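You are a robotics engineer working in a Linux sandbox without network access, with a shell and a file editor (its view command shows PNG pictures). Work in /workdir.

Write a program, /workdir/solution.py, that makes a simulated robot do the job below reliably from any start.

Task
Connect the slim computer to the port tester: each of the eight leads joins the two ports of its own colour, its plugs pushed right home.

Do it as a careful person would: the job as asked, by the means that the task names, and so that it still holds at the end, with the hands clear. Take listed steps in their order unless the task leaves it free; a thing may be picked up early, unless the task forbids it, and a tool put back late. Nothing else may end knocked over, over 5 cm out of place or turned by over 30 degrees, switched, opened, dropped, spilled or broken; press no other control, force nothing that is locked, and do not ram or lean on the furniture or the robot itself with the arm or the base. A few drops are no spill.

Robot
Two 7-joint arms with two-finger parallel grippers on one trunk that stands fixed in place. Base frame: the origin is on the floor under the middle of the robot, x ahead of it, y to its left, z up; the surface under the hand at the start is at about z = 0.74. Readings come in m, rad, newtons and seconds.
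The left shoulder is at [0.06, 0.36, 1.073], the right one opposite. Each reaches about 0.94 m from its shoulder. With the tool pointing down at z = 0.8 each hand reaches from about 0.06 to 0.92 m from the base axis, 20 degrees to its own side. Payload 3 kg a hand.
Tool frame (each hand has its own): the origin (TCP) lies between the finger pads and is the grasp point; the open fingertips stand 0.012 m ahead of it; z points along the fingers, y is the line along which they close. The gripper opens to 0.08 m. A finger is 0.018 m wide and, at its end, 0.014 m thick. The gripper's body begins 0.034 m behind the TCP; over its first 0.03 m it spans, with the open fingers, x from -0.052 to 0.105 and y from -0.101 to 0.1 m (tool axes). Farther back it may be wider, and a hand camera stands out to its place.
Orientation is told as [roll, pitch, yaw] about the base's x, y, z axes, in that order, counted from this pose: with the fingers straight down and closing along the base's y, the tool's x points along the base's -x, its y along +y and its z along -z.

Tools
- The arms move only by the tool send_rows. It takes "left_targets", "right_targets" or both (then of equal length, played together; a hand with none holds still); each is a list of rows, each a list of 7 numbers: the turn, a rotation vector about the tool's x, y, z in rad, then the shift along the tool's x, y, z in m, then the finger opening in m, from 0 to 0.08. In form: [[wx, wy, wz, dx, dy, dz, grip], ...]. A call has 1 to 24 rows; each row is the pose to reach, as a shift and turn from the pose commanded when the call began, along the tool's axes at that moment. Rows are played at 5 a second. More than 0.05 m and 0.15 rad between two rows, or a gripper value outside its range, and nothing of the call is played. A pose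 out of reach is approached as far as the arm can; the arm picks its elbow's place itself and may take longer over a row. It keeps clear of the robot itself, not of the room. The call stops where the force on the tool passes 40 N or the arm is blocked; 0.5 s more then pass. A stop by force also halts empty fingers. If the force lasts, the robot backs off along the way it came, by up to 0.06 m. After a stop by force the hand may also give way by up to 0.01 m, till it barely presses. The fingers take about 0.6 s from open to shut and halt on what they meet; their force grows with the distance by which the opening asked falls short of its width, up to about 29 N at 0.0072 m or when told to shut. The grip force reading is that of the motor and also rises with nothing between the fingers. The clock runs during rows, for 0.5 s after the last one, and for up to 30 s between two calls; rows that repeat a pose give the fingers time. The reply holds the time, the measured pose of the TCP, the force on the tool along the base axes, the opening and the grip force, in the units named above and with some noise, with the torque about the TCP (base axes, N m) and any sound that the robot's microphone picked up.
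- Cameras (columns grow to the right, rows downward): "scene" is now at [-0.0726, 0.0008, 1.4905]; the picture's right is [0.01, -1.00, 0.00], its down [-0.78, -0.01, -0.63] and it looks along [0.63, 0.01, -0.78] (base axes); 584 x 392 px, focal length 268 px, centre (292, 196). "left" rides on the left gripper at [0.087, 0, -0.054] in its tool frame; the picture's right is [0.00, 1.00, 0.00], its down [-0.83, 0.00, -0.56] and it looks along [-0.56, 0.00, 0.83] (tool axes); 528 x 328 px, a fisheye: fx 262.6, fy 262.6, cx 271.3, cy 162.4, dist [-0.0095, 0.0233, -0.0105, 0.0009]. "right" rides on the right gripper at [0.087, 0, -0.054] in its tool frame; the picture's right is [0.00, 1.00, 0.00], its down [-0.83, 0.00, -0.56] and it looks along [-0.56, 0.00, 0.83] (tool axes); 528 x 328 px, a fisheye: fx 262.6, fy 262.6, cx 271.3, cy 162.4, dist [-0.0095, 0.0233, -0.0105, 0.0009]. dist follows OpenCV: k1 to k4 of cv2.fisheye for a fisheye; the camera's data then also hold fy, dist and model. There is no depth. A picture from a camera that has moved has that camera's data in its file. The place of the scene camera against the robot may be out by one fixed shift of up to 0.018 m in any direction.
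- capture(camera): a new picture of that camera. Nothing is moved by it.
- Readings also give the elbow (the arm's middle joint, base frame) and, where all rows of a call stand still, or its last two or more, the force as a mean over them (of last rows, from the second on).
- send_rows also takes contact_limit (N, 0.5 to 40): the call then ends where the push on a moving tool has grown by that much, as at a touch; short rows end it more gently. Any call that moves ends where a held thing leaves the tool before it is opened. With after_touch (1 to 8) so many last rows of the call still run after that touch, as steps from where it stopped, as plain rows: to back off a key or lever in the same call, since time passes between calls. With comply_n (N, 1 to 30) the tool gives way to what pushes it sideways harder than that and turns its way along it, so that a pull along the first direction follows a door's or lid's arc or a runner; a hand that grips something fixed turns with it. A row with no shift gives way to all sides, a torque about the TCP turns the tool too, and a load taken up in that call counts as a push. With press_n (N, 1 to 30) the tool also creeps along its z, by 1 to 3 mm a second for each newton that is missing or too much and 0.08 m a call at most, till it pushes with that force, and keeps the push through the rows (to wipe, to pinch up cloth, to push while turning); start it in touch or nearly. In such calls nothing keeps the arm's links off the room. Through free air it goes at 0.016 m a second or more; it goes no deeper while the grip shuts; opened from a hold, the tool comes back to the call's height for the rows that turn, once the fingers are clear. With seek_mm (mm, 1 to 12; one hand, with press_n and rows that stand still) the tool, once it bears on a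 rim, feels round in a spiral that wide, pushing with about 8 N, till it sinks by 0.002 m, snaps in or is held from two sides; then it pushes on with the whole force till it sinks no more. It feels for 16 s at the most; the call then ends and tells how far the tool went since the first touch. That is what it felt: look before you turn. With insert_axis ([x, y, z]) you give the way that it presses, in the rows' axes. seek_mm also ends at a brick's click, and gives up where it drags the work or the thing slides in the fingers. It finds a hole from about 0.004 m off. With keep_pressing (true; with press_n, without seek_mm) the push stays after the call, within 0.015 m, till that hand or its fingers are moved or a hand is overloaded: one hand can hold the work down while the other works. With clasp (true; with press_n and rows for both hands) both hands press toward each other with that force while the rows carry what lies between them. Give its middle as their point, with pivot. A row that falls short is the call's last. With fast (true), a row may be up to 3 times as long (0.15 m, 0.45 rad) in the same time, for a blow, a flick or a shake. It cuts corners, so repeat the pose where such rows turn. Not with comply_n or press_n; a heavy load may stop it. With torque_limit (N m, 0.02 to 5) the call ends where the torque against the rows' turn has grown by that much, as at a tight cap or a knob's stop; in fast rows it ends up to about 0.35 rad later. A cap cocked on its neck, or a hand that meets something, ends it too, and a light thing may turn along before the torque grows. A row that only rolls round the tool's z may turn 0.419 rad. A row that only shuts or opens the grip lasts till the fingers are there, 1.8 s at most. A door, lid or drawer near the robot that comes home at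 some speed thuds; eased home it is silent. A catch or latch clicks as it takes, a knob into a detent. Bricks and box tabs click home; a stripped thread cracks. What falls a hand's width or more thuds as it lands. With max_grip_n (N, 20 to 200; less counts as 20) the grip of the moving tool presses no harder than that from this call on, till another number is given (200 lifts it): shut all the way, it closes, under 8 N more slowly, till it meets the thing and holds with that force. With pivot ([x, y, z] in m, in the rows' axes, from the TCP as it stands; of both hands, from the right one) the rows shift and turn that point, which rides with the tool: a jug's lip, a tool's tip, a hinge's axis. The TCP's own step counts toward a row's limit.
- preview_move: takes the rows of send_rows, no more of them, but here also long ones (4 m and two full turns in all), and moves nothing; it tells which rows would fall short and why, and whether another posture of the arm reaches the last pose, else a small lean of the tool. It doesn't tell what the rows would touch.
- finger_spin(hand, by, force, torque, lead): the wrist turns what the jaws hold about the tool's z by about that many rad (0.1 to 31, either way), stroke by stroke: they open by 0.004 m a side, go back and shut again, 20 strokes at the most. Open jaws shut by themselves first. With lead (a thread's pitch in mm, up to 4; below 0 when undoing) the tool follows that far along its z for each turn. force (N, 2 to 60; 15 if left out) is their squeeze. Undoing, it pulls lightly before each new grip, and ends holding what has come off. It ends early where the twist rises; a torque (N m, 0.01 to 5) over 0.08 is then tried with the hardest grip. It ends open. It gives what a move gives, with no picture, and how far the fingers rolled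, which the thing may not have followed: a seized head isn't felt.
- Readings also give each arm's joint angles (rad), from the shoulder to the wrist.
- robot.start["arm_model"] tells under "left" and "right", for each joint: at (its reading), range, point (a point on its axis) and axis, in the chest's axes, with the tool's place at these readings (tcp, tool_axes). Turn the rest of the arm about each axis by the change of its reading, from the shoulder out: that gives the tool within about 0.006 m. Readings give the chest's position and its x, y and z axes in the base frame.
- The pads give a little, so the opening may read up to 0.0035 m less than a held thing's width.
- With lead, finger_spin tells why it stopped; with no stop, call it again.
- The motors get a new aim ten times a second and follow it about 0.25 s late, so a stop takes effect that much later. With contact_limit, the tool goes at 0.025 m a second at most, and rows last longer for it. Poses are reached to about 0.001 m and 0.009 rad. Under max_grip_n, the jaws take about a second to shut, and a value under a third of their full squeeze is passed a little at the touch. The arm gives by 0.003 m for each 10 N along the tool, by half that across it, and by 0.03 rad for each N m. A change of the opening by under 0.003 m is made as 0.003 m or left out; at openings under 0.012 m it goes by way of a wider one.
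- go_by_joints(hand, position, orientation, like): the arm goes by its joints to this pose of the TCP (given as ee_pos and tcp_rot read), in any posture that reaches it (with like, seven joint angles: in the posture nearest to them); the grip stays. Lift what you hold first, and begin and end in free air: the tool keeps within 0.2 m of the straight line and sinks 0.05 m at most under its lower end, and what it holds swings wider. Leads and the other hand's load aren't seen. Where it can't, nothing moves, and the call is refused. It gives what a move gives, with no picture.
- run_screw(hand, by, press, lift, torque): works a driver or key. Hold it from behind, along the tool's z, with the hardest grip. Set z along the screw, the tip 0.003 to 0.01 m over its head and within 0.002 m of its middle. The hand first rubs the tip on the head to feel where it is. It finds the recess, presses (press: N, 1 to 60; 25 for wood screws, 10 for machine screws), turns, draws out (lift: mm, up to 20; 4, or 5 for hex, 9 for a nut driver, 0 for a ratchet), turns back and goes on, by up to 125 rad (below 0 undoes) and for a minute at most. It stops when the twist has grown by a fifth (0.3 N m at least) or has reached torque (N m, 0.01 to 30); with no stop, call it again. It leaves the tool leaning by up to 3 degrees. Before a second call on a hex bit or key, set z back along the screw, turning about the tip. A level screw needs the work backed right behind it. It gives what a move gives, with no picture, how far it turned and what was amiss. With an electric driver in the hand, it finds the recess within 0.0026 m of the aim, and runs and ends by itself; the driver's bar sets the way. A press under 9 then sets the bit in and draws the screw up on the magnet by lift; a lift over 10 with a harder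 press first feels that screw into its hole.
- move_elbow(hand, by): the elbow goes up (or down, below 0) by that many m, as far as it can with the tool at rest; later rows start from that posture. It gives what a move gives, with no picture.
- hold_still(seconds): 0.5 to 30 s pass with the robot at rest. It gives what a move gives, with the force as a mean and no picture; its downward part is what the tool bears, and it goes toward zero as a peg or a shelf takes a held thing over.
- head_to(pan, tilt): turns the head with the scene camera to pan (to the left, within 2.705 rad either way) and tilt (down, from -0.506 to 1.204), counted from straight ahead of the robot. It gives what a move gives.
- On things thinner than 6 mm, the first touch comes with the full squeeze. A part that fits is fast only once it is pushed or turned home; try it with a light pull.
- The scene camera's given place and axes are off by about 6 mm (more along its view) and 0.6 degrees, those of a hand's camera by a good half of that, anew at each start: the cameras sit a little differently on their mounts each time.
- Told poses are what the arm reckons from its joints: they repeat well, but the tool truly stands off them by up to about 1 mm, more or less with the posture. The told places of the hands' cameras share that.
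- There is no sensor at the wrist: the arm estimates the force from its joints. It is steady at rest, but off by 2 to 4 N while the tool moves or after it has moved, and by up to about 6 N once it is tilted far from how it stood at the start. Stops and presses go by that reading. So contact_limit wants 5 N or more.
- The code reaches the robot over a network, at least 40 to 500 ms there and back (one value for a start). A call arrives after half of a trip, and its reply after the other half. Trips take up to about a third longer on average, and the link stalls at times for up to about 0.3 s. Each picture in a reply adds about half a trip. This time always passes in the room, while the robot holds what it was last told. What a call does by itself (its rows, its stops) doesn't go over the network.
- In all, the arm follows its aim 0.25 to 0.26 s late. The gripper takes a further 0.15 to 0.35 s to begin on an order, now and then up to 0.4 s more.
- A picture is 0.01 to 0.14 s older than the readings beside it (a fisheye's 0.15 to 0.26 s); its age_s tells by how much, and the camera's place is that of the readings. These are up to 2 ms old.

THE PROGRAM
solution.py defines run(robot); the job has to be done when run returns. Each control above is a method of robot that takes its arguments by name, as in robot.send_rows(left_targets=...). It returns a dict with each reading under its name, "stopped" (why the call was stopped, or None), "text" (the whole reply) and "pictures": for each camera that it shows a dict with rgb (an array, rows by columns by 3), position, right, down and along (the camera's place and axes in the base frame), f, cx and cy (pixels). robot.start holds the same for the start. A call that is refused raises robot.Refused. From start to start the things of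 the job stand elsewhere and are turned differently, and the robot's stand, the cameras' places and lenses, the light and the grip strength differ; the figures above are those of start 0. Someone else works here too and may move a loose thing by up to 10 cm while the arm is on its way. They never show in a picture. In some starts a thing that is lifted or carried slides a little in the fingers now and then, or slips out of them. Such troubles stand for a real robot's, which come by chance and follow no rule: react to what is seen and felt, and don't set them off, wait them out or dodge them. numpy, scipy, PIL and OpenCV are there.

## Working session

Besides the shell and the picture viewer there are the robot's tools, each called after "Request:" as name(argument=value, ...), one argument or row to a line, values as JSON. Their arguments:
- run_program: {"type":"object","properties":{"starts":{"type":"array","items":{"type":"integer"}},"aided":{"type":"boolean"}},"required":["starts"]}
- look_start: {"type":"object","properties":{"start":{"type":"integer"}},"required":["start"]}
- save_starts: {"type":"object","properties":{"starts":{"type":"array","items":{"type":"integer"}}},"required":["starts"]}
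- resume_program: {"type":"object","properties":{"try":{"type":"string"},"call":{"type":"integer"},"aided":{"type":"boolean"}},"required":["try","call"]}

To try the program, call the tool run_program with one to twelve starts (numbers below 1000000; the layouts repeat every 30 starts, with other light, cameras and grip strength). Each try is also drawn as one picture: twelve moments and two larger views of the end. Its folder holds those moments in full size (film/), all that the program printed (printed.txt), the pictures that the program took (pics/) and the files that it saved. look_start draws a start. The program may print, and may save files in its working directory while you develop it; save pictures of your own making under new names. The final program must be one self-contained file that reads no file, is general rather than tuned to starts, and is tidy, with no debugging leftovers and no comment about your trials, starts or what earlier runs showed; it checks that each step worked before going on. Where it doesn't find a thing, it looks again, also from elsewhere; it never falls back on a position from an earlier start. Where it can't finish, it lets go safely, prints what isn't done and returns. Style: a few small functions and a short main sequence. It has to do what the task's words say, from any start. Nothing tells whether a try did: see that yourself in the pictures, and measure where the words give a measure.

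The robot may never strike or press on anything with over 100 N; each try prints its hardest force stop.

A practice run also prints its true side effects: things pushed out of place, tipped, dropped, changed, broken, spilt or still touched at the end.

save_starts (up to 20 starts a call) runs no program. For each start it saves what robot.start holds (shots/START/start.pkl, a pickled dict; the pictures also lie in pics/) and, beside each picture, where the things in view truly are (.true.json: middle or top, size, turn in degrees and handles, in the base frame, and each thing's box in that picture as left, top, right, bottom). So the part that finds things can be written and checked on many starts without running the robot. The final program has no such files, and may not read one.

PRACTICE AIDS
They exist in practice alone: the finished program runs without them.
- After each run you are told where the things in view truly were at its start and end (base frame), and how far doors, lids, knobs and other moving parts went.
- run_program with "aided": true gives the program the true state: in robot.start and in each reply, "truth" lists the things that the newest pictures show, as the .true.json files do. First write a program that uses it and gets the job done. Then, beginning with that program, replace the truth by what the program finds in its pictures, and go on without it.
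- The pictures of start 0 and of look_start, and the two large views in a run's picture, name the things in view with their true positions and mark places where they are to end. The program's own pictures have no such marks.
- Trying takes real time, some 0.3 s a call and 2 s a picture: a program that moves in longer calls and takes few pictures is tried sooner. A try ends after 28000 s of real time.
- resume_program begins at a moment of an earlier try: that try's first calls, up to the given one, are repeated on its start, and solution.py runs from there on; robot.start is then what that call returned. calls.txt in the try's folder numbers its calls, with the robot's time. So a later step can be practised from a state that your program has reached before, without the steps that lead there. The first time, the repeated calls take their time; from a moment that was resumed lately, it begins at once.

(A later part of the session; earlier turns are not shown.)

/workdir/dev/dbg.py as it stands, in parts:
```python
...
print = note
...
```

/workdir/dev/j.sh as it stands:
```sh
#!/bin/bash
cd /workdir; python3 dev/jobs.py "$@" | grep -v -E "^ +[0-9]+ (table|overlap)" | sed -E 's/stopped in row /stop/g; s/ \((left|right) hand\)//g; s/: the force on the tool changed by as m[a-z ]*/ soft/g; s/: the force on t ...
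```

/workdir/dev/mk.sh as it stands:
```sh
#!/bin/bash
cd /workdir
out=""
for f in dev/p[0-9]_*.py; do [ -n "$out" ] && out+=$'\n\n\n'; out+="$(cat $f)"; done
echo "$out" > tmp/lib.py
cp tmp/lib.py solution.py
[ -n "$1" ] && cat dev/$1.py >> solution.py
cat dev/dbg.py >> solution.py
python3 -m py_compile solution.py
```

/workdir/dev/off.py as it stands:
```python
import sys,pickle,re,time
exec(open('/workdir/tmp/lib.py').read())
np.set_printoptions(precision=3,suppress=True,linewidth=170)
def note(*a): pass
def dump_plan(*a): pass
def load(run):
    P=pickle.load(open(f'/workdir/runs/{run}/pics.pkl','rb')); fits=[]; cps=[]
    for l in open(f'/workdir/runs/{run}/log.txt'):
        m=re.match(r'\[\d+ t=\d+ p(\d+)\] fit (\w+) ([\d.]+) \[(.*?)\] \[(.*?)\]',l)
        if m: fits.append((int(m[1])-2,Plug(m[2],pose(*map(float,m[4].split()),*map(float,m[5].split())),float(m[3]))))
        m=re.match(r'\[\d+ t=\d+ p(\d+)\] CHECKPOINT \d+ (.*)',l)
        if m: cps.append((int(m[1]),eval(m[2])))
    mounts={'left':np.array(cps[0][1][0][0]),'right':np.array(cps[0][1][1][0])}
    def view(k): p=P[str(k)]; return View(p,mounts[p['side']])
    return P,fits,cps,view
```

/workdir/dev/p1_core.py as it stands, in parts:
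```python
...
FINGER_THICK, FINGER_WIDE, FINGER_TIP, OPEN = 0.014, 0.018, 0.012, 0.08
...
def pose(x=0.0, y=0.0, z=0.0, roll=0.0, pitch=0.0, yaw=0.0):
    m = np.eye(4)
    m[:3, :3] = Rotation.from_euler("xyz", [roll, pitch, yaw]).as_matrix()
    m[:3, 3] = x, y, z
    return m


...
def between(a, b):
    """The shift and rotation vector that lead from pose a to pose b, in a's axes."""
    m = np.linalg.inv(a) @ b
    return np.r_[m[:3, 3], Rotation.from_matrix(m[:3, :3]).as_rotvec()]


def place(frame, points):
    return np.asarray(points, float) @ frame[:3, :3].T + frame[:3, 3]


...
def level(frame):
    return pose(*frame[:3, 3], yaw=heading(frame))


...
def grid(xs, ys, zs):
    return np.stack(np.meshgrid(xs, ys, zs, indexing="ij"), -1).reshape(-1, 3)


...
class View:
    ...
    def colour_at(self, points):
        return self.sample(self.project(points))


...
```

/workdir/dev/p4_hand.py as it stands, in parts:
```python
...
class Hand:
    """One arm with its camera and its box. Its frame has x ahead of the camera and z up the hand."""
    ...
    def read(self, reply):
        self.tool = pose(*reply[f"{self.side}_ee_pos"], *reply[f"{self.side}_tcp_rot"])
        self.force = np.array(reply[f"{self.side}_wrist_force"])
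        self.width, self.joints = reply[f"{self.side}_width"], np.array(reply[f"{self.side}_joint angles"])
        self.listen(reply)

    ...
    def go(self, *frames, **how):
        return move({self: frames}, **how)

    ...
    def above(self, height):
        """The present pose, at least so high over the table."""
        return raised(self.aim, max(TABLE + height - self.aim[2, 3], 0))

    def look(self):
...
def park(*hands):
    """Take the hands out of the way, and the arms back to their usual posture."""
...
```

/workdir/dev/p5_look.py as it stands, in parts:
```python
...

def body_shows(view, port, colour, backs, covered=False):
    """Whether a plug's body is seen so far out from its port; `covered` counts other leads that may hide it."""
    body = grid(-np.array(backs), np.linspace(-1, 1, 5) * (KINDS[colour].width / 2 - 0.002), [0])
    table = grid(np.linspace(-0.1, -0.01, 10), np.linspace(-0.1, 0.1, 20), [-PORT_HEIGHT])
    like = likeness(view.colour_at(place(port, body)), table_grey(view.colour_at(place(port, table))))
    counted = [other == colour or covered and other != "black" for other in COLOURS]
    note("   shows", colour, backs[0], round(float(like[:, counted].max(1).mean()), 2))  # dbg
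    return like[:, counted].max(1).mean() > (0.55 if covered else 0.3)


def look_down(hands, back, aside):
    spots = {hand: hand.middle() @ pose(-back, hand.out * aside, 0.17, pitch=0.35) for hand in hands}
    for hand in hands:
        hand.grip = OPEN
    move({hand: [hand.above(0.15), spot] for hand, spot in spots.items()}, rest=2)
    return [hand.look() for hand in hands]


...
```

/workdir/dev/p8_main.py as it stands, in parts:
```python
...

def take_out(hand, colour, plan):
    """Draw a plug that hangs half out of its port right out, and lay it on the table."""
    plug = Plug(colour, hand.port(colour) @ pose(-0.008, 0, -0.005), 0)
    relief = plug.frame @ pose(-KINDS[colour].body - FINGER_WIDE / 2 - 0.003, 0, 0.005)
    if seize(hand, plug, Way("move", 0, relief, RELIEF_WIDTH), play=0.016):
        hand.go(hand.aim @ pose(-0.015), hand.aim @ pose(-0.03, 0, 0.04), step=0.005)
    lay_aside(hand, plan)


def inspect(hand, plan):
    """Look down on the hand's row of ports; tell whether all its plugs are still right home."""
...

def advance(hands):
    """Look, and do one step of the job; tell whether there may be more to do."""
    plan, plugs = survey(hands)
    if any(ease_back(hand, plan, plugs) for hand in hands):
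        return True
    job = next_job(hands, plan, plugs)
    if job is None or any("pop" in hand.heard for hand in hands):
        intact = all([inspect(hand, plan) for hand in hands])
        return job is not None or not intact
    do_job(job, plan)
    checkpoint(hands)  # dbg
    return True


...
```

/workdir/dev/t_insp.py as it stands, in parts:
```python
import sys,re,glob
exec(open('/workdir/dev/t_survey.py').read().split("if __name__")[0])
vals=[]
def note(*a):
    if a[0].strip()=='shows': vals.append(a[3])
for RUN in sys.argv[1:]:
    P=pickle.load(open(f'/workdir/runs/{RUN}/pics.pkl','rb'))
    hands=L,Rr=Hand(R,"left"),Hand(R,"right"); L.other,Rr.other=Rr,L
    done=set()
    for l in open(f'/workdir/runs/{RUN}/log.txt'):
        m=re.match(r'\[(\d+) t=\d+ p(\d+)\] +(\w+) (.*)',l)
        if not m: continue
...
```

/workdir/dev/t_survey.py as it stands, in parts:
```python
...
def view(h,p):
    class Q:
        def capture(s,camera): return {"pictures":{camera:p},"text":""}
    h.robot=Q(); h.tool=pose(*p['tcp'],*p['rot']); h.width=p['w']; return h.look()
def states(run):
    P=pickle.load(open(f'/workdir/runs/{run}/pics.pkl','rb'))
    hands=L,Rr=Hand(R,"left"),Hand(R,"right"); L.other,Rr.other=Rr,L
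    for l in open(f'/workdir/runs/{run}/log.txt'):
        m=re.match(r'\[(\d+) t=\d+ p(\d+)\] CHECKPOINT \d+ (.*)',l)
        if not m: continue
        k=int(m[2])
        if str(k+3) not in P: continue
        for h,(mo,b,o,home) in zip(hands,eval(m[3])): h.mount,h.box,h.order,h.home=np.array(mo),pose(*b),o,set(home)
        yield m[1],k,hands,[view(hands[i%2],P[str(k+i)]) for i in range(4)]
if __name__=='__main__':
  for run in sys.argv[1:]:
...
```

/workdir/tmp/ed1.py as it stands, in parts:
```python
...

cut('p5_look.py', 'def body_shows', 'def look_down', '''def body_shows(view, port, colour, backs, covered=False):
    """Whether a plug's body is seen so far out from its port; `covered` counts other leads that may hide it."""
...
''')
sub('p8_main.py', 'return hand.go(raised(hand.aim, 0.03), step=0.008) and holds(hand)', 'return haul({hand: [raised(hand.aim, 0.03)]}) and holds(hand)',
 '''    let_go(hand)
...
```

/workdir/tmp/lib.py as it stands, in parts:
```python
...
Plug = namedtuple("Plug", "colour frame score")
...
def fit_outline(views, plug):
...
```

View /workdir/tmp/a.png

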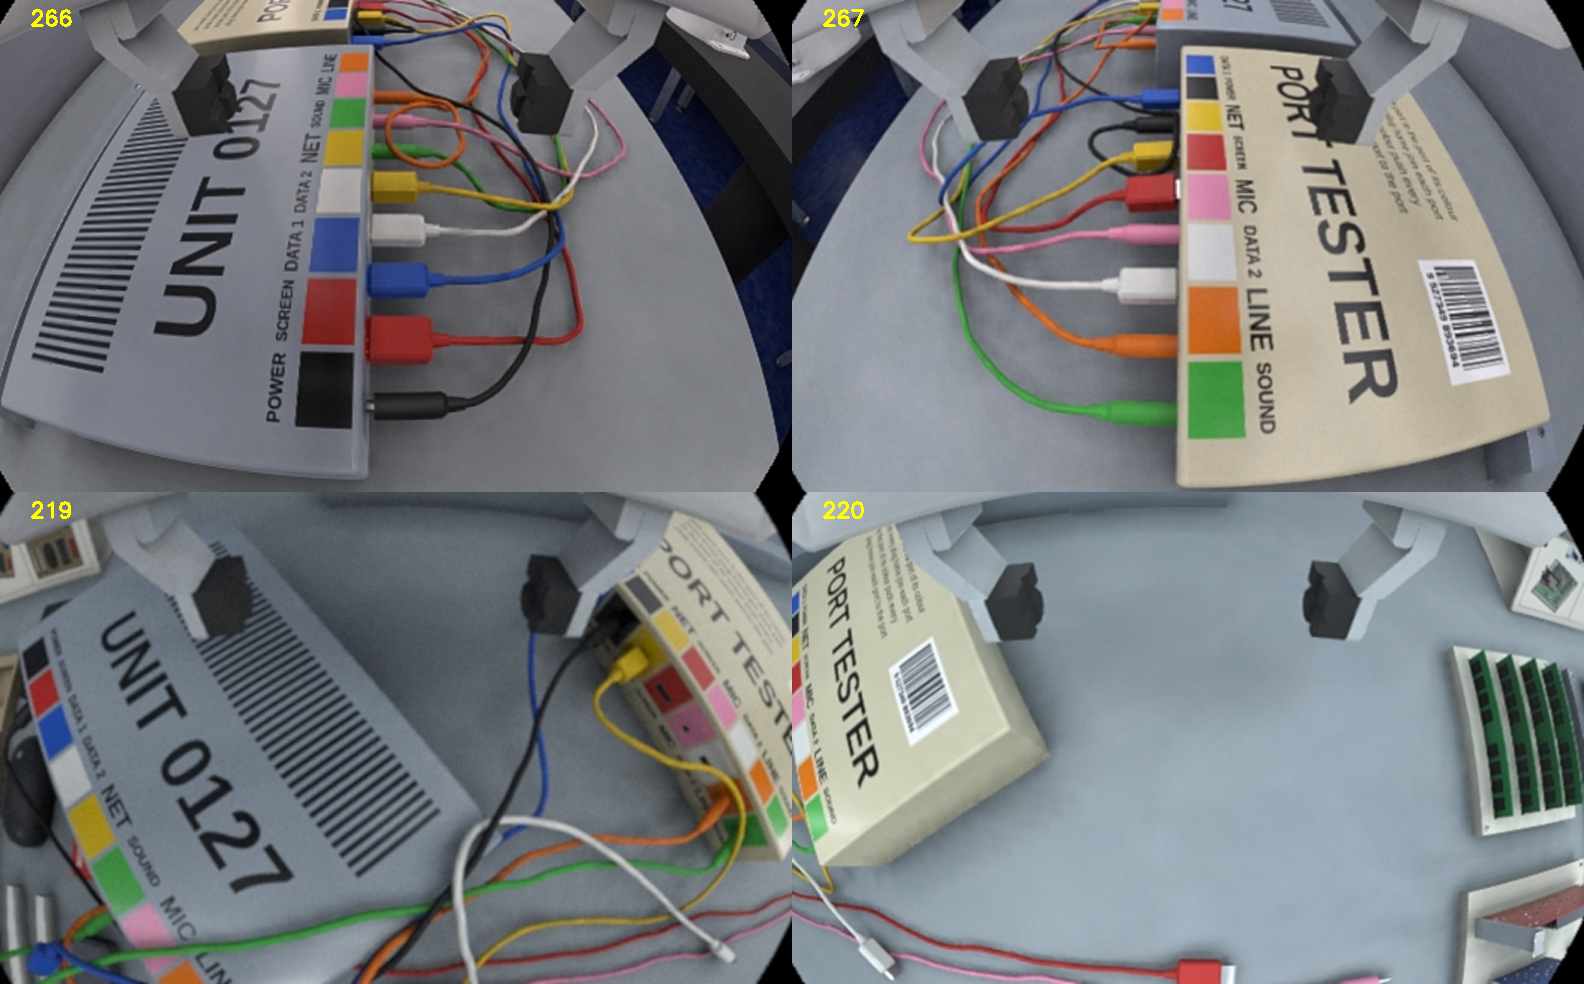

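```bash
cd /workdir && ls runs/037_start129 | grep -v -E '^[se][0-9]+.jpg'; cat dev/t_home.py | head -30; grep -E "pushed (left black|right red)" -B6 runs/037_start129/log.txt | cut -c1-150
```

```text
calls.txt
film
film.png
log.txt
pics
pics.pkl
printed.txt
solution.py
exec(open('/workdir/dev/off.py').read())
from collections import defaultdict
res=defaultdict(list); ims=[]
for run in sys.argv[1:]:
    P,fits,cps,view=load(run)
    for k,st in cps:
        if str(k+3) not in P or P[str(k+3)]['side']!='right' or P[str(k+2)]['side']!='left': continue
        for j,(m,b,order,home) in zip((k+2,k+3),st):
            v=view(j); box,_=fit_box(v,pose(*b),KNOWN_BOX); grey=table_grey(v.rgb[20:200])
            for s,c in enumerate(order):
                kd=KINDS[c]
                pts=place(box,SLOTS[s]+grid(np.linspace(-kd.body+.003,-.01,4),[-.002,0,.002],[kd.height/2-.002]))
                res[c,c in home].append(likeness(v.colour_at(pts[None]),grey)[0,:,COLOURS.index(c)].mean())
            if (k,st)==cps[-2]:
                pts=place(box,grid(np.linspace(.02,-.07,300),np.arange(.14,-.14,-.0003),[.004])).reshape(300,-1,3)
                ims.append(np.uint8(v.colour_at(pts).clip(0,255)))
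for key in sorted(res): a=np.sort(res[key]); print(key,len(a),a[:3],np.median(a).round(2),a[-3:])
cv2.imwrite('tmp/a.png',np.vstack([np.hstack(ims[i:i+2]) for i in range(0,len(ims),2)])[...,::-1])
[137 t=244 p44]    push -3.0 [-6.5  0.1  0.4] [-10.9  -1.9   1.2] 0.0192 0
[138 t=245 p44]    push -1.0 [-5.4  0.2  0.4] [-11.   -1.1  -0.5] 0.0192 0
[139 t=247 p44]    push 1.0 [-4.1  0.4  0.5] [-13.1  -2.4   0.9] 0.0192 0
[140 t=248 p44]    reply: heard: snap
[140 t=248 p44]    push 2.8 [-0.9  0.   0.4] [-8.6 -0.1 -2.5] 0.0192 0
[141 t=249 p44]    push 4.8 [-0.6 -0.1  0.3] [-16.6  -1.5   1.5] 0.0192 1
[142 t=250 p44] pushed right red (0, 0) -0.6 {'snap'}
--
[723 t=1301 p160]    push -2.0 [-4.9 -0.1  0.3] [-8.4 -0.6 -0.8] 0.0058 0
[724 t=1302 p160]    push -0.0 [-3.7 -0.2 -0.2] [-11.3  -0.7  -0.3] 0.0058 0
[725 t=1303 p160]    reply: heard: snap
[725 t=1303 p160]    push 2.0 [-0.7 -0.   0.3] [-7.8  0.6 -1.4] 0.0058 0
[726 t=1304 p160]    push 4.0 [ 1.  -0.2  0.2] [-9.2 -1.   0.4] 0.0058 0
[727 t=1306 p160]    push 6.0 [ 1.1 -0.2  0.1] [-14.8   0.6   2.1] 0.0058 0
[728 t=1307 p160] pushed left black (0, 0) 1.1 {'snap'}
```

```bash
cd /workdir && cat > dev/t_strip.py <<'EOF'
import sys,re,glob
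exec(open('/workdir/dev/t_survey.py').read().split("if __name__")[0])
rows=[]
for RUN in sys.argv[1:]:
    P=pickle.load(open(f'/workdir/runs/{RUN}/pics.pkl','rb'))
    hands=L,Rr=Hand(R,"left"),Hand(R,"right"); L.other,Rr.other=Rr,L
    keys=[]
    for l in open(f'/workdir/runs/{RUN}/log.txt'):
        m=re.match(r'\[(\d+) t=\d+ p(\d+)\] +(\w+) (.*)',l)
        if not m: continue
        if m[3]=='CHECKPOINT':
            for h,(mo,b,o,home) in zip(hands,eval(m[4].split(' ',1)[1])): h.mount,h.box,h.order,h.home=np.array(mo),pose(*b),o,set(home)
        if m[3]=='shows' and int(m[2])-1 not in keys: keys.append(int(m[2])-1)
    row=[]
    for k in keys[-2:]:
        p=P[str(k)]; h=L if p['side']=='left' else Rr; v=view(h,p)
        pts=place(h.box,grid(np.linspace(.012,-.045,171),np.linspace(.13,-.13,780),[.002])).reshape(171,-1,3)
        im=np.uint8(v.colour_at(pts).clip(0,255)).copy(); im[36,::6]=(0,255,255); cv2.putText(im,f'{RUN[-3:]} {k}',(5,165),0,.5,(255,255,0),1); row.append(im)
    if len(row)==2: rows.append(np.hstack(row))
cv2.imwrite('tmp/a.png',np.vstack(rows)[...,::-1])
EOF
python3 dev/t_strip.py 037_start{120,127,129}
```

```text
(no output)
```

View /workdir/tmp/a.png

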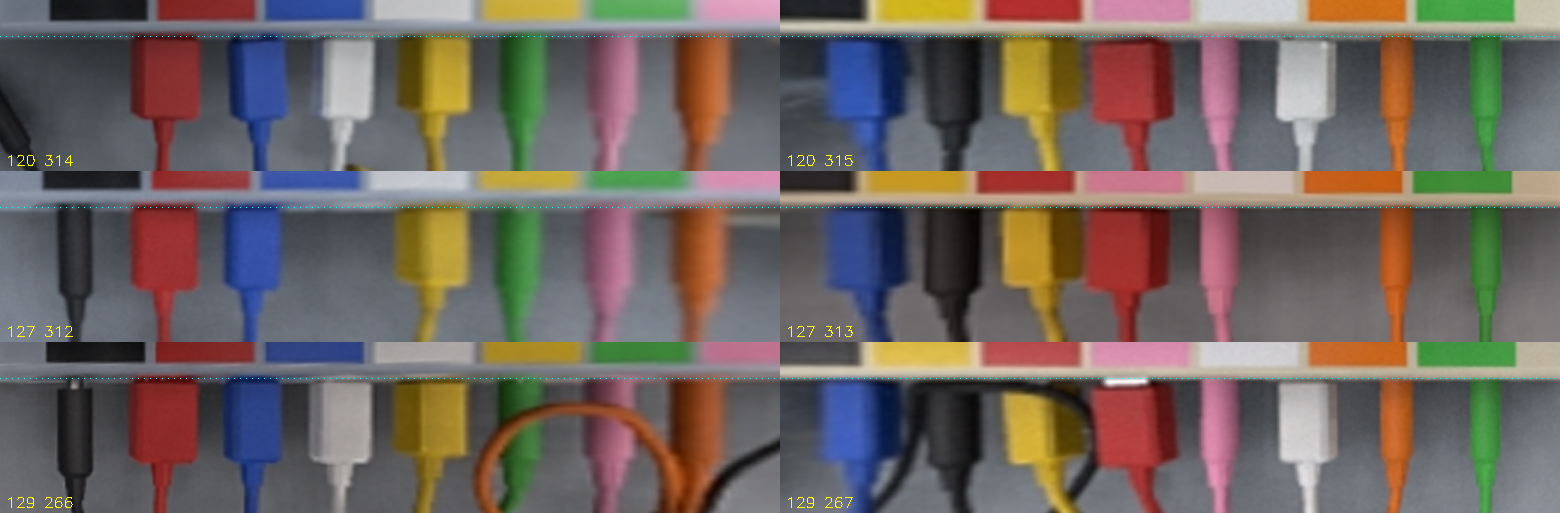

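```bash
cd /workdir && cat > tmp/ed3.py <<'EOF'
import sys; sys.path.insert(0,'/workdir/dev'); from ed import *
cut('p5_look.py', 'def body_shows', 'def look_down', '''def look_at_port(hand, colour):
    """Look down along the box's face at a port: the plug that is seen in it, or None."""
    port = hand.port(colour)
    hand.go(level(port) @ pose(0, -hand.out * 0.05, 0.08, yaw=-hand.out * np.pi / 2), rest=2)
    views = [hand.look()]
    plug = max((fit_outline(views, Plug(colour, port @ pose(-out), 0)) for out in (0.001, 0.005, 0.009)), key=lambda fit: fit.score)
    note("   seat", hand.side, colour, round(plug.score, 2), np.round(between(port, plug.frame) * 1000, 1))  # dbg
    return plug if plug.score > 0.35 else None


''')
cut('p8_main.py', 'def take_out', 'def advance', '''def inspect(hand):
    """Look at each plug that was put in; tell whether all are still there."""
    park(hand.other)
    hand.grip = OPEN
    hand.go(hand.above(0.15))
    loose = {colour for colour in hand.order if colour in hand.home and look_at_port(hand, colour) is None}
    hand.heard.clear()
    return True


''')
sub('p8_main.py', 'inspect(hand, plan) for', 'inspect(hand) for')
EOF
python3 tmp/ed3.py && cat > dev/x6.py <<'EOF'


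LIMIT, SCENES, RESUME = 30, False, None
_job = do_job


def do_job(job, plan):
    _job(job, plan)
    for end in job:
        if end.plug.colour in end.hand.home:
            end.hand.grip = OPEN
            end.hand.go(end.hand.above(0.15))
            look_at_port(end.hand, end.plug.colour)
            park(end.hand)
EOF
dev/mk.sh x6
```

```text
(no output)
```

Request:
run_program(
  starts=[150,151,155,156,160,161],
  aided=true,
)

```text
start 150: the program ran to its end; ended at 1714 s after 969 calls; force stops 1, the hardest at 40 N; side effects: none; picture: runs/038_start150/film.png
truly, at the start (base frame, m): black test lead middle [0.322, 0.001, 0.742]; black test plug middle [0.313, 0.305, 0.746], turned 2.0 degrees; black test plug middle [0.331, -0.302, 0.746], turned -178.0 degrees; red test lead middle [0.451, 0.037, 0.744]; red test plug middle [0.427, 0.338, 0.745], turned 5.0 degrees; red test plug middle [0.49, -0.261, 0.746], turned -165.0 degrees; blue test lead middle [0.522, 0.017, 0.742]; blue test plug middle [0.509, 0.319, 0.744], turned 3.0 degrees; blue test plug middle [0.536, -0.285, 0.744], turned -177.0 degrees; white test lead middle [0.349, 0.093, 0.742]; white test plug middle [0.346, 0.395, 0.744], turned 1.0 degrees; white test plug middle [0.352, -0.21, 0.744], turned -179.0 degrees; yellow test lead middle [0.463, -0.037, 0.743]; yellow test plug middle [0.453, 0.266, 0.746], turned 3.0 degrees; yellow test plug middle [0.471, -0.338, 0.746], turned -177.0 degrees; green test lead middle [0.572, 0.007, 0.742]
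truly, at the end (base frame, m): black test lead middle [0.484, 0.119, 0.758]; black test plug middle [0.603, -0.047, 0.782], turned -96.0 degrees; red test lead middle [0.491, 0.049, 0.756]; red test plug middle [0.605, 0.259, 0.782], turned -92.0 degrees; red test plug middle [0.597, -0.108, 0.782], turned -93.0 degrees; blue test lead middle [0.524, 0.052, 0.756]; blue test plug middle [0.604, 0.229, 0.782], turned -94.0 degrees; blue test plug middle [0.607, -0.018, 0.782], turned -95.0 degrees; white test lead middle [0.47, 0.023, 0.76]; white test plug middle [0.602, 0.2, 0.782], turned -95.0 degrees; white test plug middle [0.591, -0.166, 0.782], turned -96.0 degrees; yellow test lead middle [0.487, 0.012, 0.76]; yellow test plug middle [0.604, 0.169, 0.782], turned 87.0 degrees; yellow test plug middle [0.603, -0.078, 0.782], turned -95.0 degrees; green test lead middle [0.493, -0.006, 0.76]; green test plug middle [0.602, 0.139, 0.782], turned -93.0 degrees

start 151: the program ran to its end; ended at 1701 s after 908 calls; force stops 0; side effects: none; picture: runs/038_start151/film.png
truly, at the start (base frame, m): black test lead middle [0.495, 0.061, 0.743]; black test plug middle [0.48, 0.364, 0.746], turned 1.0 degrees; black test plug middle [0.505, -0.24, 0.746], turned -176.0 degrees; red test lead middle [0.559, 0.169, 0.742]; red test plug middle [0.548, 0.471, 0.745], turned 2.0 degrees; red test plug middle [0.572, -0.133, 0.745], turned -178.0 degrees; blue test lead middle [0.672, 0.026, 0.742]; blue test plug middle [0.667, 0.328, 0.744], turned 1.0 degrees; blue test plug middle [0.677, -0.276, 0.744], turned -179.0 degrees; white test lead middle [0.515, 0.132, 0.745]; white test plug middle [0.498, 0.432, 0.744], turned 1.0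 degrees; white test plug middle [0.594, -0.151, 0.751], turned -151.0 degrees; yellow test lead middle [0.604, -0.022, 0.742]; yellow test plug middle [0.602, 0.282, 0.746], turned 0.0 degrees; yellow test plug middle [0.605, -0.325, 0.746], turned -180.0 degrees; green test lead middle [0.737, 0.115, 0.742]
truly, at the end (base frame, m): black test lead middle [0.626, 0.153, 0.758]; black test plug middle [0.756, 0.332, 0.782], turned -89.0 degrees; black test plug middle [0.759, -0.005, 0.782], turned -89.0 degrees; red test lead middle [0.63, 0.121, 0.757]; red test plug middle [0.757, 0.302, 0.782], turned -89.0 degrees; red test plug middle [0.76, -0.064, 0.782], turned -90.0 degrees; blue test lead middle [0.693, 0.07, 0.756]; blue test plug middle [0.757, 0.273, 0.782], turned -92.0 degrees; blue test plug middle [0.759, 0.026, 0.782], turned -91.0 degrees; white test lead middle [0.635, 0.071, 0.76]; white test plug middle [0.758, 0.242, 0.782], turned -89.0 degrees; white test plug middle [0.76, -0.125, 0.782], turned -90.0 degrees; yellow test lead middle [0.651, 0.041, 0.756]; yellow test plug middle [0.761, 0.212, 0.782], turned -89.0 degrees; yellow test plug middle [0.762, -0.035, 0.782], turned -89.0 degrees; green test lead middle [0.699, 0.044, 0.754]

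start 155: the program ran to its end; ended at 1793 s after 877 calls; force stops 0; side effects: none; picture: runs/038_start155/film.png
truly, at the start (base frame, m): black test lead middle [0.316, -0.015, 0.742]; black test plug middle [0.312, 0.289, 0.746], turned 1.0 degrees; black test plug middle [0.319, -0.319, 0.746], turned -179.0 degrees; red test lead middle [0.397, 0.177, 0.743]; red test plug middle [0.375, 0.479, 0.745], turned 4.0 degrees; red test plug middle [0.454, -0.115, 0.746], turned -155.0 degrees; blue test lead middle [0.544, 0.159, 0.744]; blue test plug middle [0.561, 0.46, 0.744], turned -4.0 degrees; blue test plug middle [0.516, -0.141, 0.744], turned 170.0 degrees; white test lead middle [0.349, 0.127, 0.742]; white test plug middle [0.328, 0.428, 0.744], turned 4.0 degrees; white test plug middle [0.37, -0.175, 0.744], turned -176.0 degrees; yellow test lead middle [0.549, -0.018, 0.742]; yellow test plug middle [0.558, 0.283, 0.746], turned 4.0 degrees; yellow test plug middle [0.526, -0.32, 0.746], turned 176.0 degrees; green test lead middle [0.585, 0.066, 0.742]
truly, at the end (base frame, m): black test lead middle [0.475, 0.141, 0.756]; black test plug middle [0.608, 0.002, 0.782], turned -91.0 degrees; red test lead middle [0.479, 0.124, 0.76]; red test plug middle [0.609, 0.295, 0.782], turned -90.0 degrees; red test plug middle [0.607, -0.058, 0.782], turned -91.0 degrees; blue test lead middle [0.504, 0.096, 0.758]; blue test plug middle [0.609, 0.265, 0.782], turned -90.0 degrees; blue test plug middle [0.609, 0.032, 0.782], turned -90.0 degrees; white test lead middle [0.477, 0.06, 0.755]; white test plug middle [0.609, 0.235, 0.782], turned -89.0 degrees; white test plug middle [0.606, -0.118, 0.782], turned -91.0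 degrees; yellow test lead middle [0.506, 0.029, 0.756]; yellow test plug middle [0.613, 0.205, 0.782], turned -90.0 degrees; yellow test plug middle [0.611, -0.028, 0.782], turned -91.0 degrees; green test lead middle [0.492, 0.026, 0.756]; green test plug middle [0.612, 0.175, 0.782], turned -90.0 degrees

start 156: the program ran to its end; ended at 1363 s after 761 calls; force stops 0; side effects: none; picture: runs/038_start156/film.png
truly, at the start (base frame, m): black test lead middle [0.445, -0.103, 0.743]; black test plug middle [0.44, 0.198, 0.746], turned 1.0 degrees; black test plug middle [0.467, -0.403, 0.746], turned -178.0 degrees; red test lead middle [0.528, 0.005, 0.742]; red test plug middle [0.537, 0.308, 0.745], turned -2.0 degrees; red test plug middle [0.518, -0.297, 0.745], turned 178.0 degrees; blue test lead middle [0.656, -0.088, 0.742]; blue test plug middle [0.618, 0.211, 0.744], turned 9.0 degrees; blue test plug middle [0.698, -0.386, 0.744], turned -174.0 degrees; white test lead middle [0.448, 0.03, 0.743]; white test plug middle [0.446, 0.332, 0.744], turned 2.0 degrees; white test plug middle [0.47, -0.27, 0.745], turned -166.0 degrees; yellow test lead middle [0.607, -0.073, 0.742]; yellow test plug middle [0.568, 0.227, 0.746], turned 8.0 degrees; yellow test plug middle [0.646, -0.373, 0.746], turned -172.0 degrees; green test lead middle [0.664, -0.001, 0.743]
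truly, at the end (base frame, m): black test lead middle [0.555, 0.016, 0.757]; black test plug middle [0.672, 0.217, 0.782], turned -82.0 degrees; black test plug middle [0.693, -0.108, 0.782], turned -86.0 degrees; red test lead middle [0.562, 0.0, 0.755]; red test plug middle [0.677, 0.187, 0.782], turned -82.0 degrees; red test plug middle [0.696, -0.168, 0.782], turned -88.0 degrees; blue test lead middle [0.609, -0.029, 0.757]; blue test plug middle [0.681, 0.158, 0.782], turned -82.0 degrees; blue test plug middle [0.691, -0.079, 0.782], turned -85.0 degrees; white test lead middle [0.565, -0.048, 0.756]; white test plug middle [0.685, 0.128, 0.782], turned -82.0 degrees; white test plug middle [0.7, -0.229, 0.782], turned -85.0 degrees; yellow test lead middle [0.596, -0.062, 0.753]; yellow test plug middle [0.693, 0.099, 0.782], turned -82.0 degrees; yellow test plug middle [0.698, -0.138, 0.782], turned -88.0 degrees; green test lead middle [0.607, -0.078, 0.758]

start 160: the program ran to its end; ended at 1697 s after 846 calls; force stops 0; side effects: none; picture: runs/038_start160/film.png
truly, at the start (base frame, m): black test lead middle [0.395, -0.147, 0.743]; black test plug middle [0.335, 0.15, 0.746], turned 16.0 degrees; black test plug middle [0.434, -0.447, 0.746], turned -172.0 degrees; red test lead middle [0.433, 0.007, 0.742]; red test plug middle [0.443, 0.309, 0.745], turned -2.0 degrees; red test plug middle [0.439, -0.295, 0.745], turned -173.0 degrees; blue test lead middle [0.517, -0.105, 0.742]; blue test plug middle [0.515, 0.198, 0.744], turned 0.0 degrees; blue test plug middle [0.52, -0.407, 0.744], turned -180.0 degrees; white test lead middle [0.365, 0.016, 0.743]; white test plug middle [0.36, 0.307, 0.744], turned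 16.0 degrees; white test plug middle [0.357, -0.279, 0.744], turned 179.0 degrees; yellow test lead middle [0.467, -0.067, 0.742]; yellow test plug middle [0.452, 0.236, 0.746], turned 3.0 degrees; yellow test plug middle [0.482, -0.37, 0.746], turned -177.0 degrees; green test lead middle [0.566, 0.033, 0.742]
truly, at the end (base frame, m): black test lead middle [0.468, 0.008, 0.757]; black test plug middle [0.588, 0.205, 0.782], turned -84.0 degrees; black test plug middle [0.593, -0.108, 0.782], turned -100.0 degrees; red test lead middle [0.463, -0.003, 0.756]; red test plug middle [0.592, 0.176, 0.782], turned -85.0 degrees; red test plug middle [0.583, -0.167, 0.782], turned -100.0 degrees; blue test lead middle [0.501, -0.048, 0.759]; blue test plug middle [0.595, 0.145, 0.782], turned -84.0 degrees; blue test plug middle [0.599, -0.079, 0.782], turned -99.0 degrees; white test lead middle [0.462, -0.024, 0.758]; white test plug middle [0.598, 0.116, 0.782], turned -85.0 degrees; white test plug middle [0.573, -0.226, 0.782], turned -100.0 degrees; yellow test lead middle [0.48, -0.064, 0.756]; yellow test plug middle [0.603, 0.086, 0.782], turned -85.0 degrees; yellow test plug middle [0.592, -0.138, 0.782], turned -100.0 degrees; green test lead middle [0.5, -0.059, 0.757]

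start 161: the program ran to its end; ended at 1553 s after 879 calls; force stops 0; side effects: none; picture: runs/038_start161/film.png
truly, at the start (base frame, m): black test lead middle [0.42, 0.009, 0.742]; black test plug middle [0.43, 0.313, 0.746], turned -2.0 degrees; black test plug middle [0.411, -0.294, 0.746], turned 178.0 degrees; red test lead middle [0.528, 0.066, 0.742]; red test plug middle [0.541, 0.369, 0.745], turned -2.0 degrees; red test plug middle [0.515, -0.236, 0.745], turned 178.0 degrees; blue test lead middle [0.618, 0.001, 0.743]; blue test plug middle [0.614, 0.302, 0.744], turned 0.0 degrees; blue test plug middle [0.627, -0.302, 0.744], turned -179.0 degrees; white test lead middle [0.47, 0.054, 0.742]; white test plug middle [0.492, 0.353, 0.744], turned -2.0 degrees; white test plug middle [0.448, -0.242, 0.744], turned -170.0 degrees; yellow test lead middle [0.56, -0.047, 0.742]; yellow test plug middle [0.569, 0.256, 0.746], turned -2.0 degrees; yellow test plug middle [0.551, -0.35, 0.746], turned 178.0 degrees; green test lead middle [0.653, 0.03, 0.743]
truly, at the end (base frame, m): black test lead middle [0.559, 0.057, 0.759]; black test plug middle [0.664, 0.267, 0.782], turned -81.0 degrees; black test plug middle [0.697, -0.054, 0.782], turned -90.0 degrees; red test lead middle [0.559, 0.038, 0.756]; red test plug middle [0.669, 0.238, 0.782], turned -82.0 degrees; red test plug middle [0.694, -0.114, 0.782], turned -89.0 degrees; blue test lead middle [0.595, 0.023, 0.76]; blue test plug middle [0.674, 0.209, 0.782], turned -81.0 degrees; blue test plug middle [0.699, -0.024, 0.782], turned -91.0 degrees; white test lead middle [0.554, 0.004, 0.759]; white test plug middle [0.679, 0.179, 0.782], turned -81.0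 degrees; white test plug middle [0.692, -0.173, 0.782], turned -93.0 degrees; yellow test lead middle [0.576, -0.005, 0.757]; yellow test plug middle [0.686, 0.149, 0.782], turned -81.0 degrees; yellow test plug middle [0.699, -0.083, 0.782], turned -93.0 degrees; green test lead middle [0.595, -0.007, 0.761]
```

```bash
cd /workdir; cat > dev/seats.py <<'EOF'
import sys,re
from collections import defaultdict
for run in sys.argv[1:]:
    d=defaultdict(list)
    for l in open(f'/workdir/runs/{run}/log.txt'):
        m=re.match(r'\[(\d+) t=\d+ p(\d+)\] +seat (\w+) (\w+) ([-\d.]+) \[ *([-\d.]+)',l)
        if m: d[m[3],m[4]].append(f"{float(m[6]):.1f}"+(f"({m[5]})" if float(m[5])<.6 else ''))
    for s in ('left','right'):
        print(run[-3:],s[0],*[f"{c[:3]} {'>'.join(d[s,c])}" for c in "black red blue white yellow green pink orange".split()],sep=' | ')
EOF
python3 dev/seats.py 038_start{150,151,155,156,160,161}; for r in 150 151 155 156 160 161; do echo == $r $(grep -c JOB runs/038_start$r/log.txt); grep -E "TAUT|pop|thud|Not pl|Stopped" runs/038_start$r/log.txt | cut -c1-190; done
```

```text
150 | l | bla 0.7>-0.1 | red -0.3>0.1 | blu 0.2>0.1 | whi -1.1>-1.5 | yel -0.4>0.7 | gre 0.8>0.3 | pin -0.4>0.1 | ora 2.1>-0.2
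150 | r | bla -0.7>-0.9 | red -1.3>-1.9 | blu -0.3>-1.5 | whi -1.3>-2.2 | yel -1.1>-1.5 | gre -1.0>-0.8 | pin -1.3>-1.5 | ora 0.3>-0.8
151 | l | bla 2.5>-0.1 | red -0.2>-0.6 | blu 3.3>-0.7 | whi -1.1>-1.4 | yel 0.5>-1.0 | gre 0.4>-0.7 | pin -0.4>-0.4 | ora 0.4>-0.2
151 | r | bla 2.5>2.0 | red 0.3>1.3 | blu 1.0>1.2 | whi -0.3>-0.5 | yel 0.3>0.6 | gre 0.5>-0.2 | pin 0.2>0.7 | ora 0.9>1.0
155 | l | bla 0.2>0.2 | red -0.6>-0.3 | blu -0.0>-0.4 | whi -1.7>-2.1 | yel -0.8>-1.3 | gre -0.7>-0.9 | pin -0.3>-1.0 | ora -0.4>-1.0
155 | r | bla 0.1>1.4 | red -0.0>0.3 | blu 1.0>0.8 | whi -0.9>-0.7 | yel -0.4>-0.1 | gre 0.5>0.6 | pin -0.1>0.9 | ora 1.9>1.2
156 | l | bla 0.1>-0.5 | red -0.7>-0.8 | blu -1.4>-1.5 | whi -1.7>-2.4 | yel -0.7>-1.8 | gre -0.4>-1.6 | pin -0.3>-1.8 | ora 0.3>-1.8
156 | r | bla 0.3>1.0 | red 0.5>0.5 | blu 0.4>0.5 | whi -1.2>-1.0 | yel -0.7>0.3 | gre 2.6>0.8 | pin 0.3>0.7 | ora 1.2>1.4
160 | l | bla 1.1>0.5 | red 0.6>-0.1 | blu 0.0>-0.2 | whi -0.5>-0.6 | yel -0.9>0.0 | gre 0.5>0.8 | pin 0.1>1.1 | ora 1.4>1.4
160 | r | bla 0.5>0.4 | red 0.5>-0.0 | blu 0.2>-0.6 | whi -0.8>-1.4 | yel 0.0>-0.6 | gre 1.0>0.1 | pin 0.3>-0.4 | ora 1.0>0.7
161 | l | bla 1.9>1.3 | red 1.0>1.8 | blu 1.1>1.6 | whi -0.2>0.3 | yel 0.6>1.7 | gre 1.5>3.5 | pin 1.4>1.6 | ora 2.2>1.9
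161 | r | bla -0.3>0.8 | red 0.5>-0.1 | blu 1.4>-0.0 | whi -0.7>-0.5 | yel 0.2>0.1 | gre 0.9>0.6 | pin 1.5>-0.0 | ora 1.1>1.5
== 150 25
[809 t=1431 p158] TAUT left [0.465 0.271 0.785] [ 0.466  0.264  0.83  -0.005  0.002  1.583] [ 1.2 -1.2 -1.3] right [ 0.436 -0.223  0.784] [ 0.442 -0.213  0.83  -0.003  0.    -1.18 ] [ 0.4 -0
[813 t=1433 p160] TAUT left [0.466 0.265 0.819] [ 0.458  0.266  0.818 -0.007  0.002  1.587] [ 4.2  0.  -1.7]
== 151 24
[69 t=113 p28] TAUT left [0.773 0.406 0.756] [0.773 0.403 0.773 0.    0.337 1.447] [ 0.7 -2.9 -3.2]
[72 t=116 p29] TAUT left [0.773 0.404 0.769] [ 0.759  0.401  0.778 -0.     0.337  1.449] [ 1.5 -0.9 -4.3]
[96 t=170 p36] TAUT left [0.761 0.407 0.756] [0.762 0.405 0.77  0.002 0.34  1.594] [ 0.8 -1.7 -2.6]
[99 t=173 p37] TAUT left [0.762 0.405 0.767] [0.749 0.401 0.778 0.    0.34  1.594] [ 0.7 -2.2 -3.2]
[321 t=631 p83] TAUT left [0.751 0.4   0.756] [0.751 0.396 0.778 0.    0.344 1.764] [-1.1 -1.5 -2.3]
[324 t=634 p84] TAUT left [0.751 0.397 0.772] [0.741 0.393 0.779 0.    0.346 1.765] [ 1.2 -2.1 -2.7]
[374 t=747 p99] TAUT left [0.717 0.371 0.758] [ 0.718  0.37   0.781 -0.004  0.342 -3.597] [ 1.6  1.2 -0.7]
[377 t=750 p100] TAUT left [0.717 0.371 0.775] [ 0.717  0.37   0.79   0.004  0.335 -3.594] [ 3.2 -0.6 -2.4]
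== 155 22
== 156 19
== 160 20
== 161 24
```

```bash
cd /workdir && grep -B4 -E "TAUT" runs/038_start151/log.txt | grep -E "took|TAUT|rake down" | cut -c1-170; grep -B12 TAUT runs/038_start150/log.txt | grep -v " end " | cut -c1-250; W=200 dev/j.sh 038_start151 | grep -v seat | head -24; python3 - <<'EOF'
import pickle
P=pickle.load(open('/workdir/runs/038_start161/pics.pkl','rb'))
k=str(len(P)-3); print(P[k]['truth'])
EOF
```

```text
[68 t=111 p28] took left green 0.0085 [ 0.0239 -0.0039 -0.0027 -0.337 ] [1.5 0.4 0.3]
[69 t=113 p28] TAUT left [0.773 0.406 0.756] [0.773 0.403 0.773 0.    0.337 1.447] [ 0.7 -2.9 -3.2]
[72 t=116 p29] TAUT left [0.773 0.404 0.769] [ 0.759  0.401  0.778 -0.     0.337  1.449] [ 1.5 -0.9 -4.3]
[95 t=169 p36] took left green 0.0083 [ 0.0229 -0.0039 -0.0003 -0.339 ] [-0.3  1.4  1.2]
[96 t=170 p36] TAUT left [0.761 0.407 0.756] [0.762 0.405 0.77  0.002 0.34  1.594] [ 0.8 -1.7 -2.6]
[99 t=173 p37] TAUT left [0.762 0.405 0.767] [0.749 0.401 0.778 0.    0.34  1.594] [ 0.7 -2.2 -3.2]
[320 t=629 p83] took left green 0.0086 [ 0.0274 -0.0019  0.0019 -0.342 ] [-0.1  0.  -0.9]
[321 t=631 p83] TAUT left [0.751 0.4   0.756] [0.751 0.396 0.778 0.    0.344 1.764] [-1.1 -1.5 -2.3]
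[324 t=634 p84] TAUT left [0.751 0.397 0.772] [0.741 0.393 0.779 0.    0.346 1.765] [ 1.2 -2.1 -2.7]
[373 t=745 p99] took left green 0.0086 [ 0.0302 -0.0028  0.0017 -0.34  ] [0.1 1.8 1.9]
[374 t=747 p99] TAUT left [0.717 0.371 0.758] [ 0.718  0.37   0.781 -0.004  0.342 -3.597] [ 1.6  1.2 -0.7]
[377 t=750 p100] TAUT left [0.717 0.371 0.775] [ 0.717  0.37   0.79   0.004  0.335 -3.594] [ 3.2 -0.6 -2.4]
[792 t=1403 p156] fit green 0.77 [0.4646 0.2916 0.7438] [-0.     -0.0013  1.6033] 1.0 [-1.2 -1.2]
[792 t=1403 p156] WAY ('insert', np.float64(1.0), np.float64(0.01), array([-0.021 ,  0.0103,  0.    ]))
[796 t=1409 p156] down [-0.4 -0.9  1.5  0.   2.  -1.3] [ 2. -1.  1.] [ 0.134  0.393  0.052  2.62  -0.138  0.129  1.922]
[797 t=1411 p156] took left green 0.0085 [ 0.021  -0.0117  0.003  -0.002 ] [ 1.4 -0.8  2.1]
[798 t=1413 p156] JOB right green insert 0.0
[799 t=1416 p156]    joints [-0.824 -0.026  0.986  2.805  0.679  0.524  0.737]
[801 t=1418 p157]    joints [-0.658  0.33   0.801  2.477  0.117  0.515  1.216]
[802 t=1418 p158] fit green 0.81 [ 0.4442 -0.2421  0.745 ] [ 0.0003  0.0063 -1.1914] 0.9 [-0.   0.1]
[802 t=1418 p158] WAY ('insert', np.float64(0.04), np.float64(0.01), array([-0.021 ,  0.0085,  0.    ]))
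[806 t=1425 p158] down [-0.1 -0.2  0.3 -4.  -0.   3.4] [ 0.2 -0.2  0.5] [ 0.175  0.389  0.099  2.653 -0.346  0.112  1.796]
[807 t=1426 p158] took right green 0.0085 [ 0.0211 -0.0088  0.004   0.    ] [0.1 0.  0.7]
[809 t=1431 p158]    reply: stopped in row 5 (left hand): the force on the tool changed by as much as was asked; the commanded pose now lies on the row's line, as far along as the tool got
[809 t=1431 p158] TAUT left [0.465 0.271 0.785] [ 0.466  0.264  0.83  -0.005  0.002  1.583] [ 1.2 -1.2 -1.3] right [ 0.436 -0.223  0.784] [ 0.442 -0.213  0.83  -0.003  0.    -1.18 ] [ 0.4 -0.3  0.5]
[813 t=1433 p160]    reply: stopped in row 1 (left hand): the force on the tool changed by as much as was asked; the commanded pose now lies on the row's line, as far along as the tool got
[813 t=1433 p160] TAUT left [0.466 0.265 0.819] [ 0.458  0.266  0.818 -0.007  0.002  1.587] [ 4.2  0.  -1.7]
== 038_start151
   20 left 5.0 blaredbluwhiyelgrepinora [0.7558 0.2102 0.7857 0.0031 0.0233 0.1446] 0.16 [1. 1. 1. 0.9 1. 1. 1. 1.]
   39 right 4.6 blublayelredpinwhioragre [0.7724 -0.0804 0.7819 -0.0042 0.0016 0.0035] 0.18 [1. 1. 0.9 0.9 1. 0.4 1. 1.]
 <stop12 soft>
   52 shoved [-23.2 3.6 -1.7] [-1. 1.7 1.1]
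 BOXl196[13.6, 10.5, -0.2, -95.2]
60 p26 Lgre move 1.4: fit0.83 NOWAY w8.5 <stop2 soft>
   69 TAUT left [0.773 0.406 0.756] [0.773 0.403 0.773 0. 0.337 1.447] [0.7 -2.9 -3.2]
 <stop2 soft>
   72 TAUT left [0.773 0.404 0.769] [0.759 0.401 0.778 -0. 0.337 1.449] [1.5 -0.9 -4.3]
 put
86 p34 Lgre move 2.2: fit0.82 NOWAY w8.3 <stop2 soft>
   96 TAUT left [0.761 0.407 0.756] [0.762 0.405 0.77 0.002 0.34 1.594] [0.8 -1.7 -2.6]
 <stop2 soft>
   99 TAUT left [0.762 0.405 0.767] [0.749 0.401 0.778 0. 0.34 1.594] [0.7 -2.2 -3.2]
 put
113 p42 Lblu move 3.0: fit0.9 NOWAY w15.0 put
138 p49 Rgre rake 3.8: fit0.82 rake len0.064
160 p57 Lblu insert 0.71: fit0.9 NOWAY r5.8 w5.8
172 p59 Rblu insert 0.0: fit0.88 NOWAY w15.2 e0.2/-0.056 OK3.1 e0.1/-0.001 OK1.3
 <right far>
 BOXl170[2.2, 2.0, -0.2, -19.6]
235 p69 Rora insert 1.12: fit0.79 NOWAY dn1.3 w8.6
245 p71 Lora insert 0.0: fit0.83 NOWAY w8.6 e-0.3/-0.121 ~ OK2.0 e-0.1/-0.056 OK0.3
[{'name': 'black test lead', 'centre': [0.559, 0.057, 0.759], 'corners': [[0.611, 0.247, 0.773], [0.515, -0.065, 0.75], [0.675, -0.054, 0.781], [0.643, 0.264, 0.782]], 'top_z': 0.782}, {'name': 'black test plug', 'centre': [0.664, 0.267, 0.782], 'size': [0.012, 0.012, 0.048], 'yaw': -81.0, 'tilt': 91, 'foot_top_z': [0.774, 0.789]}, {'name': 'black test plug', 'centre': [0.697, -0.054, 0.782], 'size': [0.012, 0.012, 0.048], 'yaw': -90.0, 'tilt': 91, 'foot_top_z': [0.774, 0.789]}, {'name': 'red test lead', 'centre': [0.559, 0.038, 0.756], 'corners': [[0.584, 0.215, 0.763], [0.528, -0.085, 0.748], [0.673, -0.115, 0.782], [0.649, 0.235, 0.782]], 'top_z': 0.782}, {'name': 'red test plug', 'centre': [0.669, 0.238, 0.782], 'size': [0.02, 0.011, 0.045], 'yaw': -82.0, 'tilt': 90, 'foot_top_z': [0.776, 0.788]}, {'name': 'red test plug', 'centre': [0.694, -0.114, 0.782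], 'size': [0.02, 0.011, 0.045], 'yaw': -89.0, 'tilt': 89, 'foot_top_z': [0.776, 0.788]}, {'name': 'blue test lead', 'centre': [0.595, 0.023, 0.76], 'corners': [[0.57, 0.173, 0.755], [0.6, -0.126, 0.768], [0.624, -0.115, 0.782], [0.654, 0.205, 0.782]], 'top_z': 0.784}, {'name': 'blue test plug', 'centre': [0.674, 0.209, 0.782], 'size': [0.016, 0.009, 0.045], 'yaw': -81.0, 'tilt': 90, 'foot_top_z': [0.777, 0.787]}, {'name': 'blue test plug', 'centre': [0.699, -0.024, 0.782], 'size': [0.016, 0.009, 0.045], 'yaw': -91.0, 'tilt': 90, 'foot_top_z': [0.777, 0.787]}, {'name': 'white test lead', 'centre': [0.554, 0.004, 0.759], 'corners': [[0.482, 0.051, 0.746], [0.498, -0.059, 0.752], [0.671, -0.172, 0.781], [0.658, 0.175, 0.782]], 'top_z': 0.782}, {'name': 'white test plug', 'centre': [0.679, 0.179, 0.782], 'size': [0.016, 0.009, 0.045], 'yaw': -81.0, 'tilt': 91, 'foot_top_z': [0.777, 0.787]}, {'name': 'white test plug', 'centre': [0.692, -0.173, 0.782], 'size': [0.016, 0.009, 0.045], 'yaw': -93.0, 'tilt': 91, 'foot_top_z': [0.777, 0.787]}, {'name': 'yellow test lead', 'centre': [0.576, -0.005, 0.757], 'corners': [[0.539, 0.119, 0.753], [0.558, -0.148, 0.75], [0.678, -0.082, 0.782], [0.665, 0.146, 0.782]], 'top_z': 0.782}, {'name': 'yellow test plug', 'centre': [0.686, 0.149, 0.782], 'size': [0.015, 0.013, 0.047], 'yaw': -81.0, 'tilt': 90, 'foot_top_z': [0.775, 0.789]}, {'name': 'yellow test plug', 'centre': [0.699, -0.083, 0.782], 'size': [0.015, 0.013, 0.047], 'yaw': -93.0, 'tilt': 90, 'foot_top_z': [0.775, 0.789]}, {'name': 'green test lead', 'centre': [0.595, -0.007, 0.761], 'corners': [[0.56, 0.159, 0.75], [0.646, -0.226, 0.78], [0.668, -0.232, 0.782], [0.668, 0.116, 0.782]], 'top_z': 0.782}]
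```

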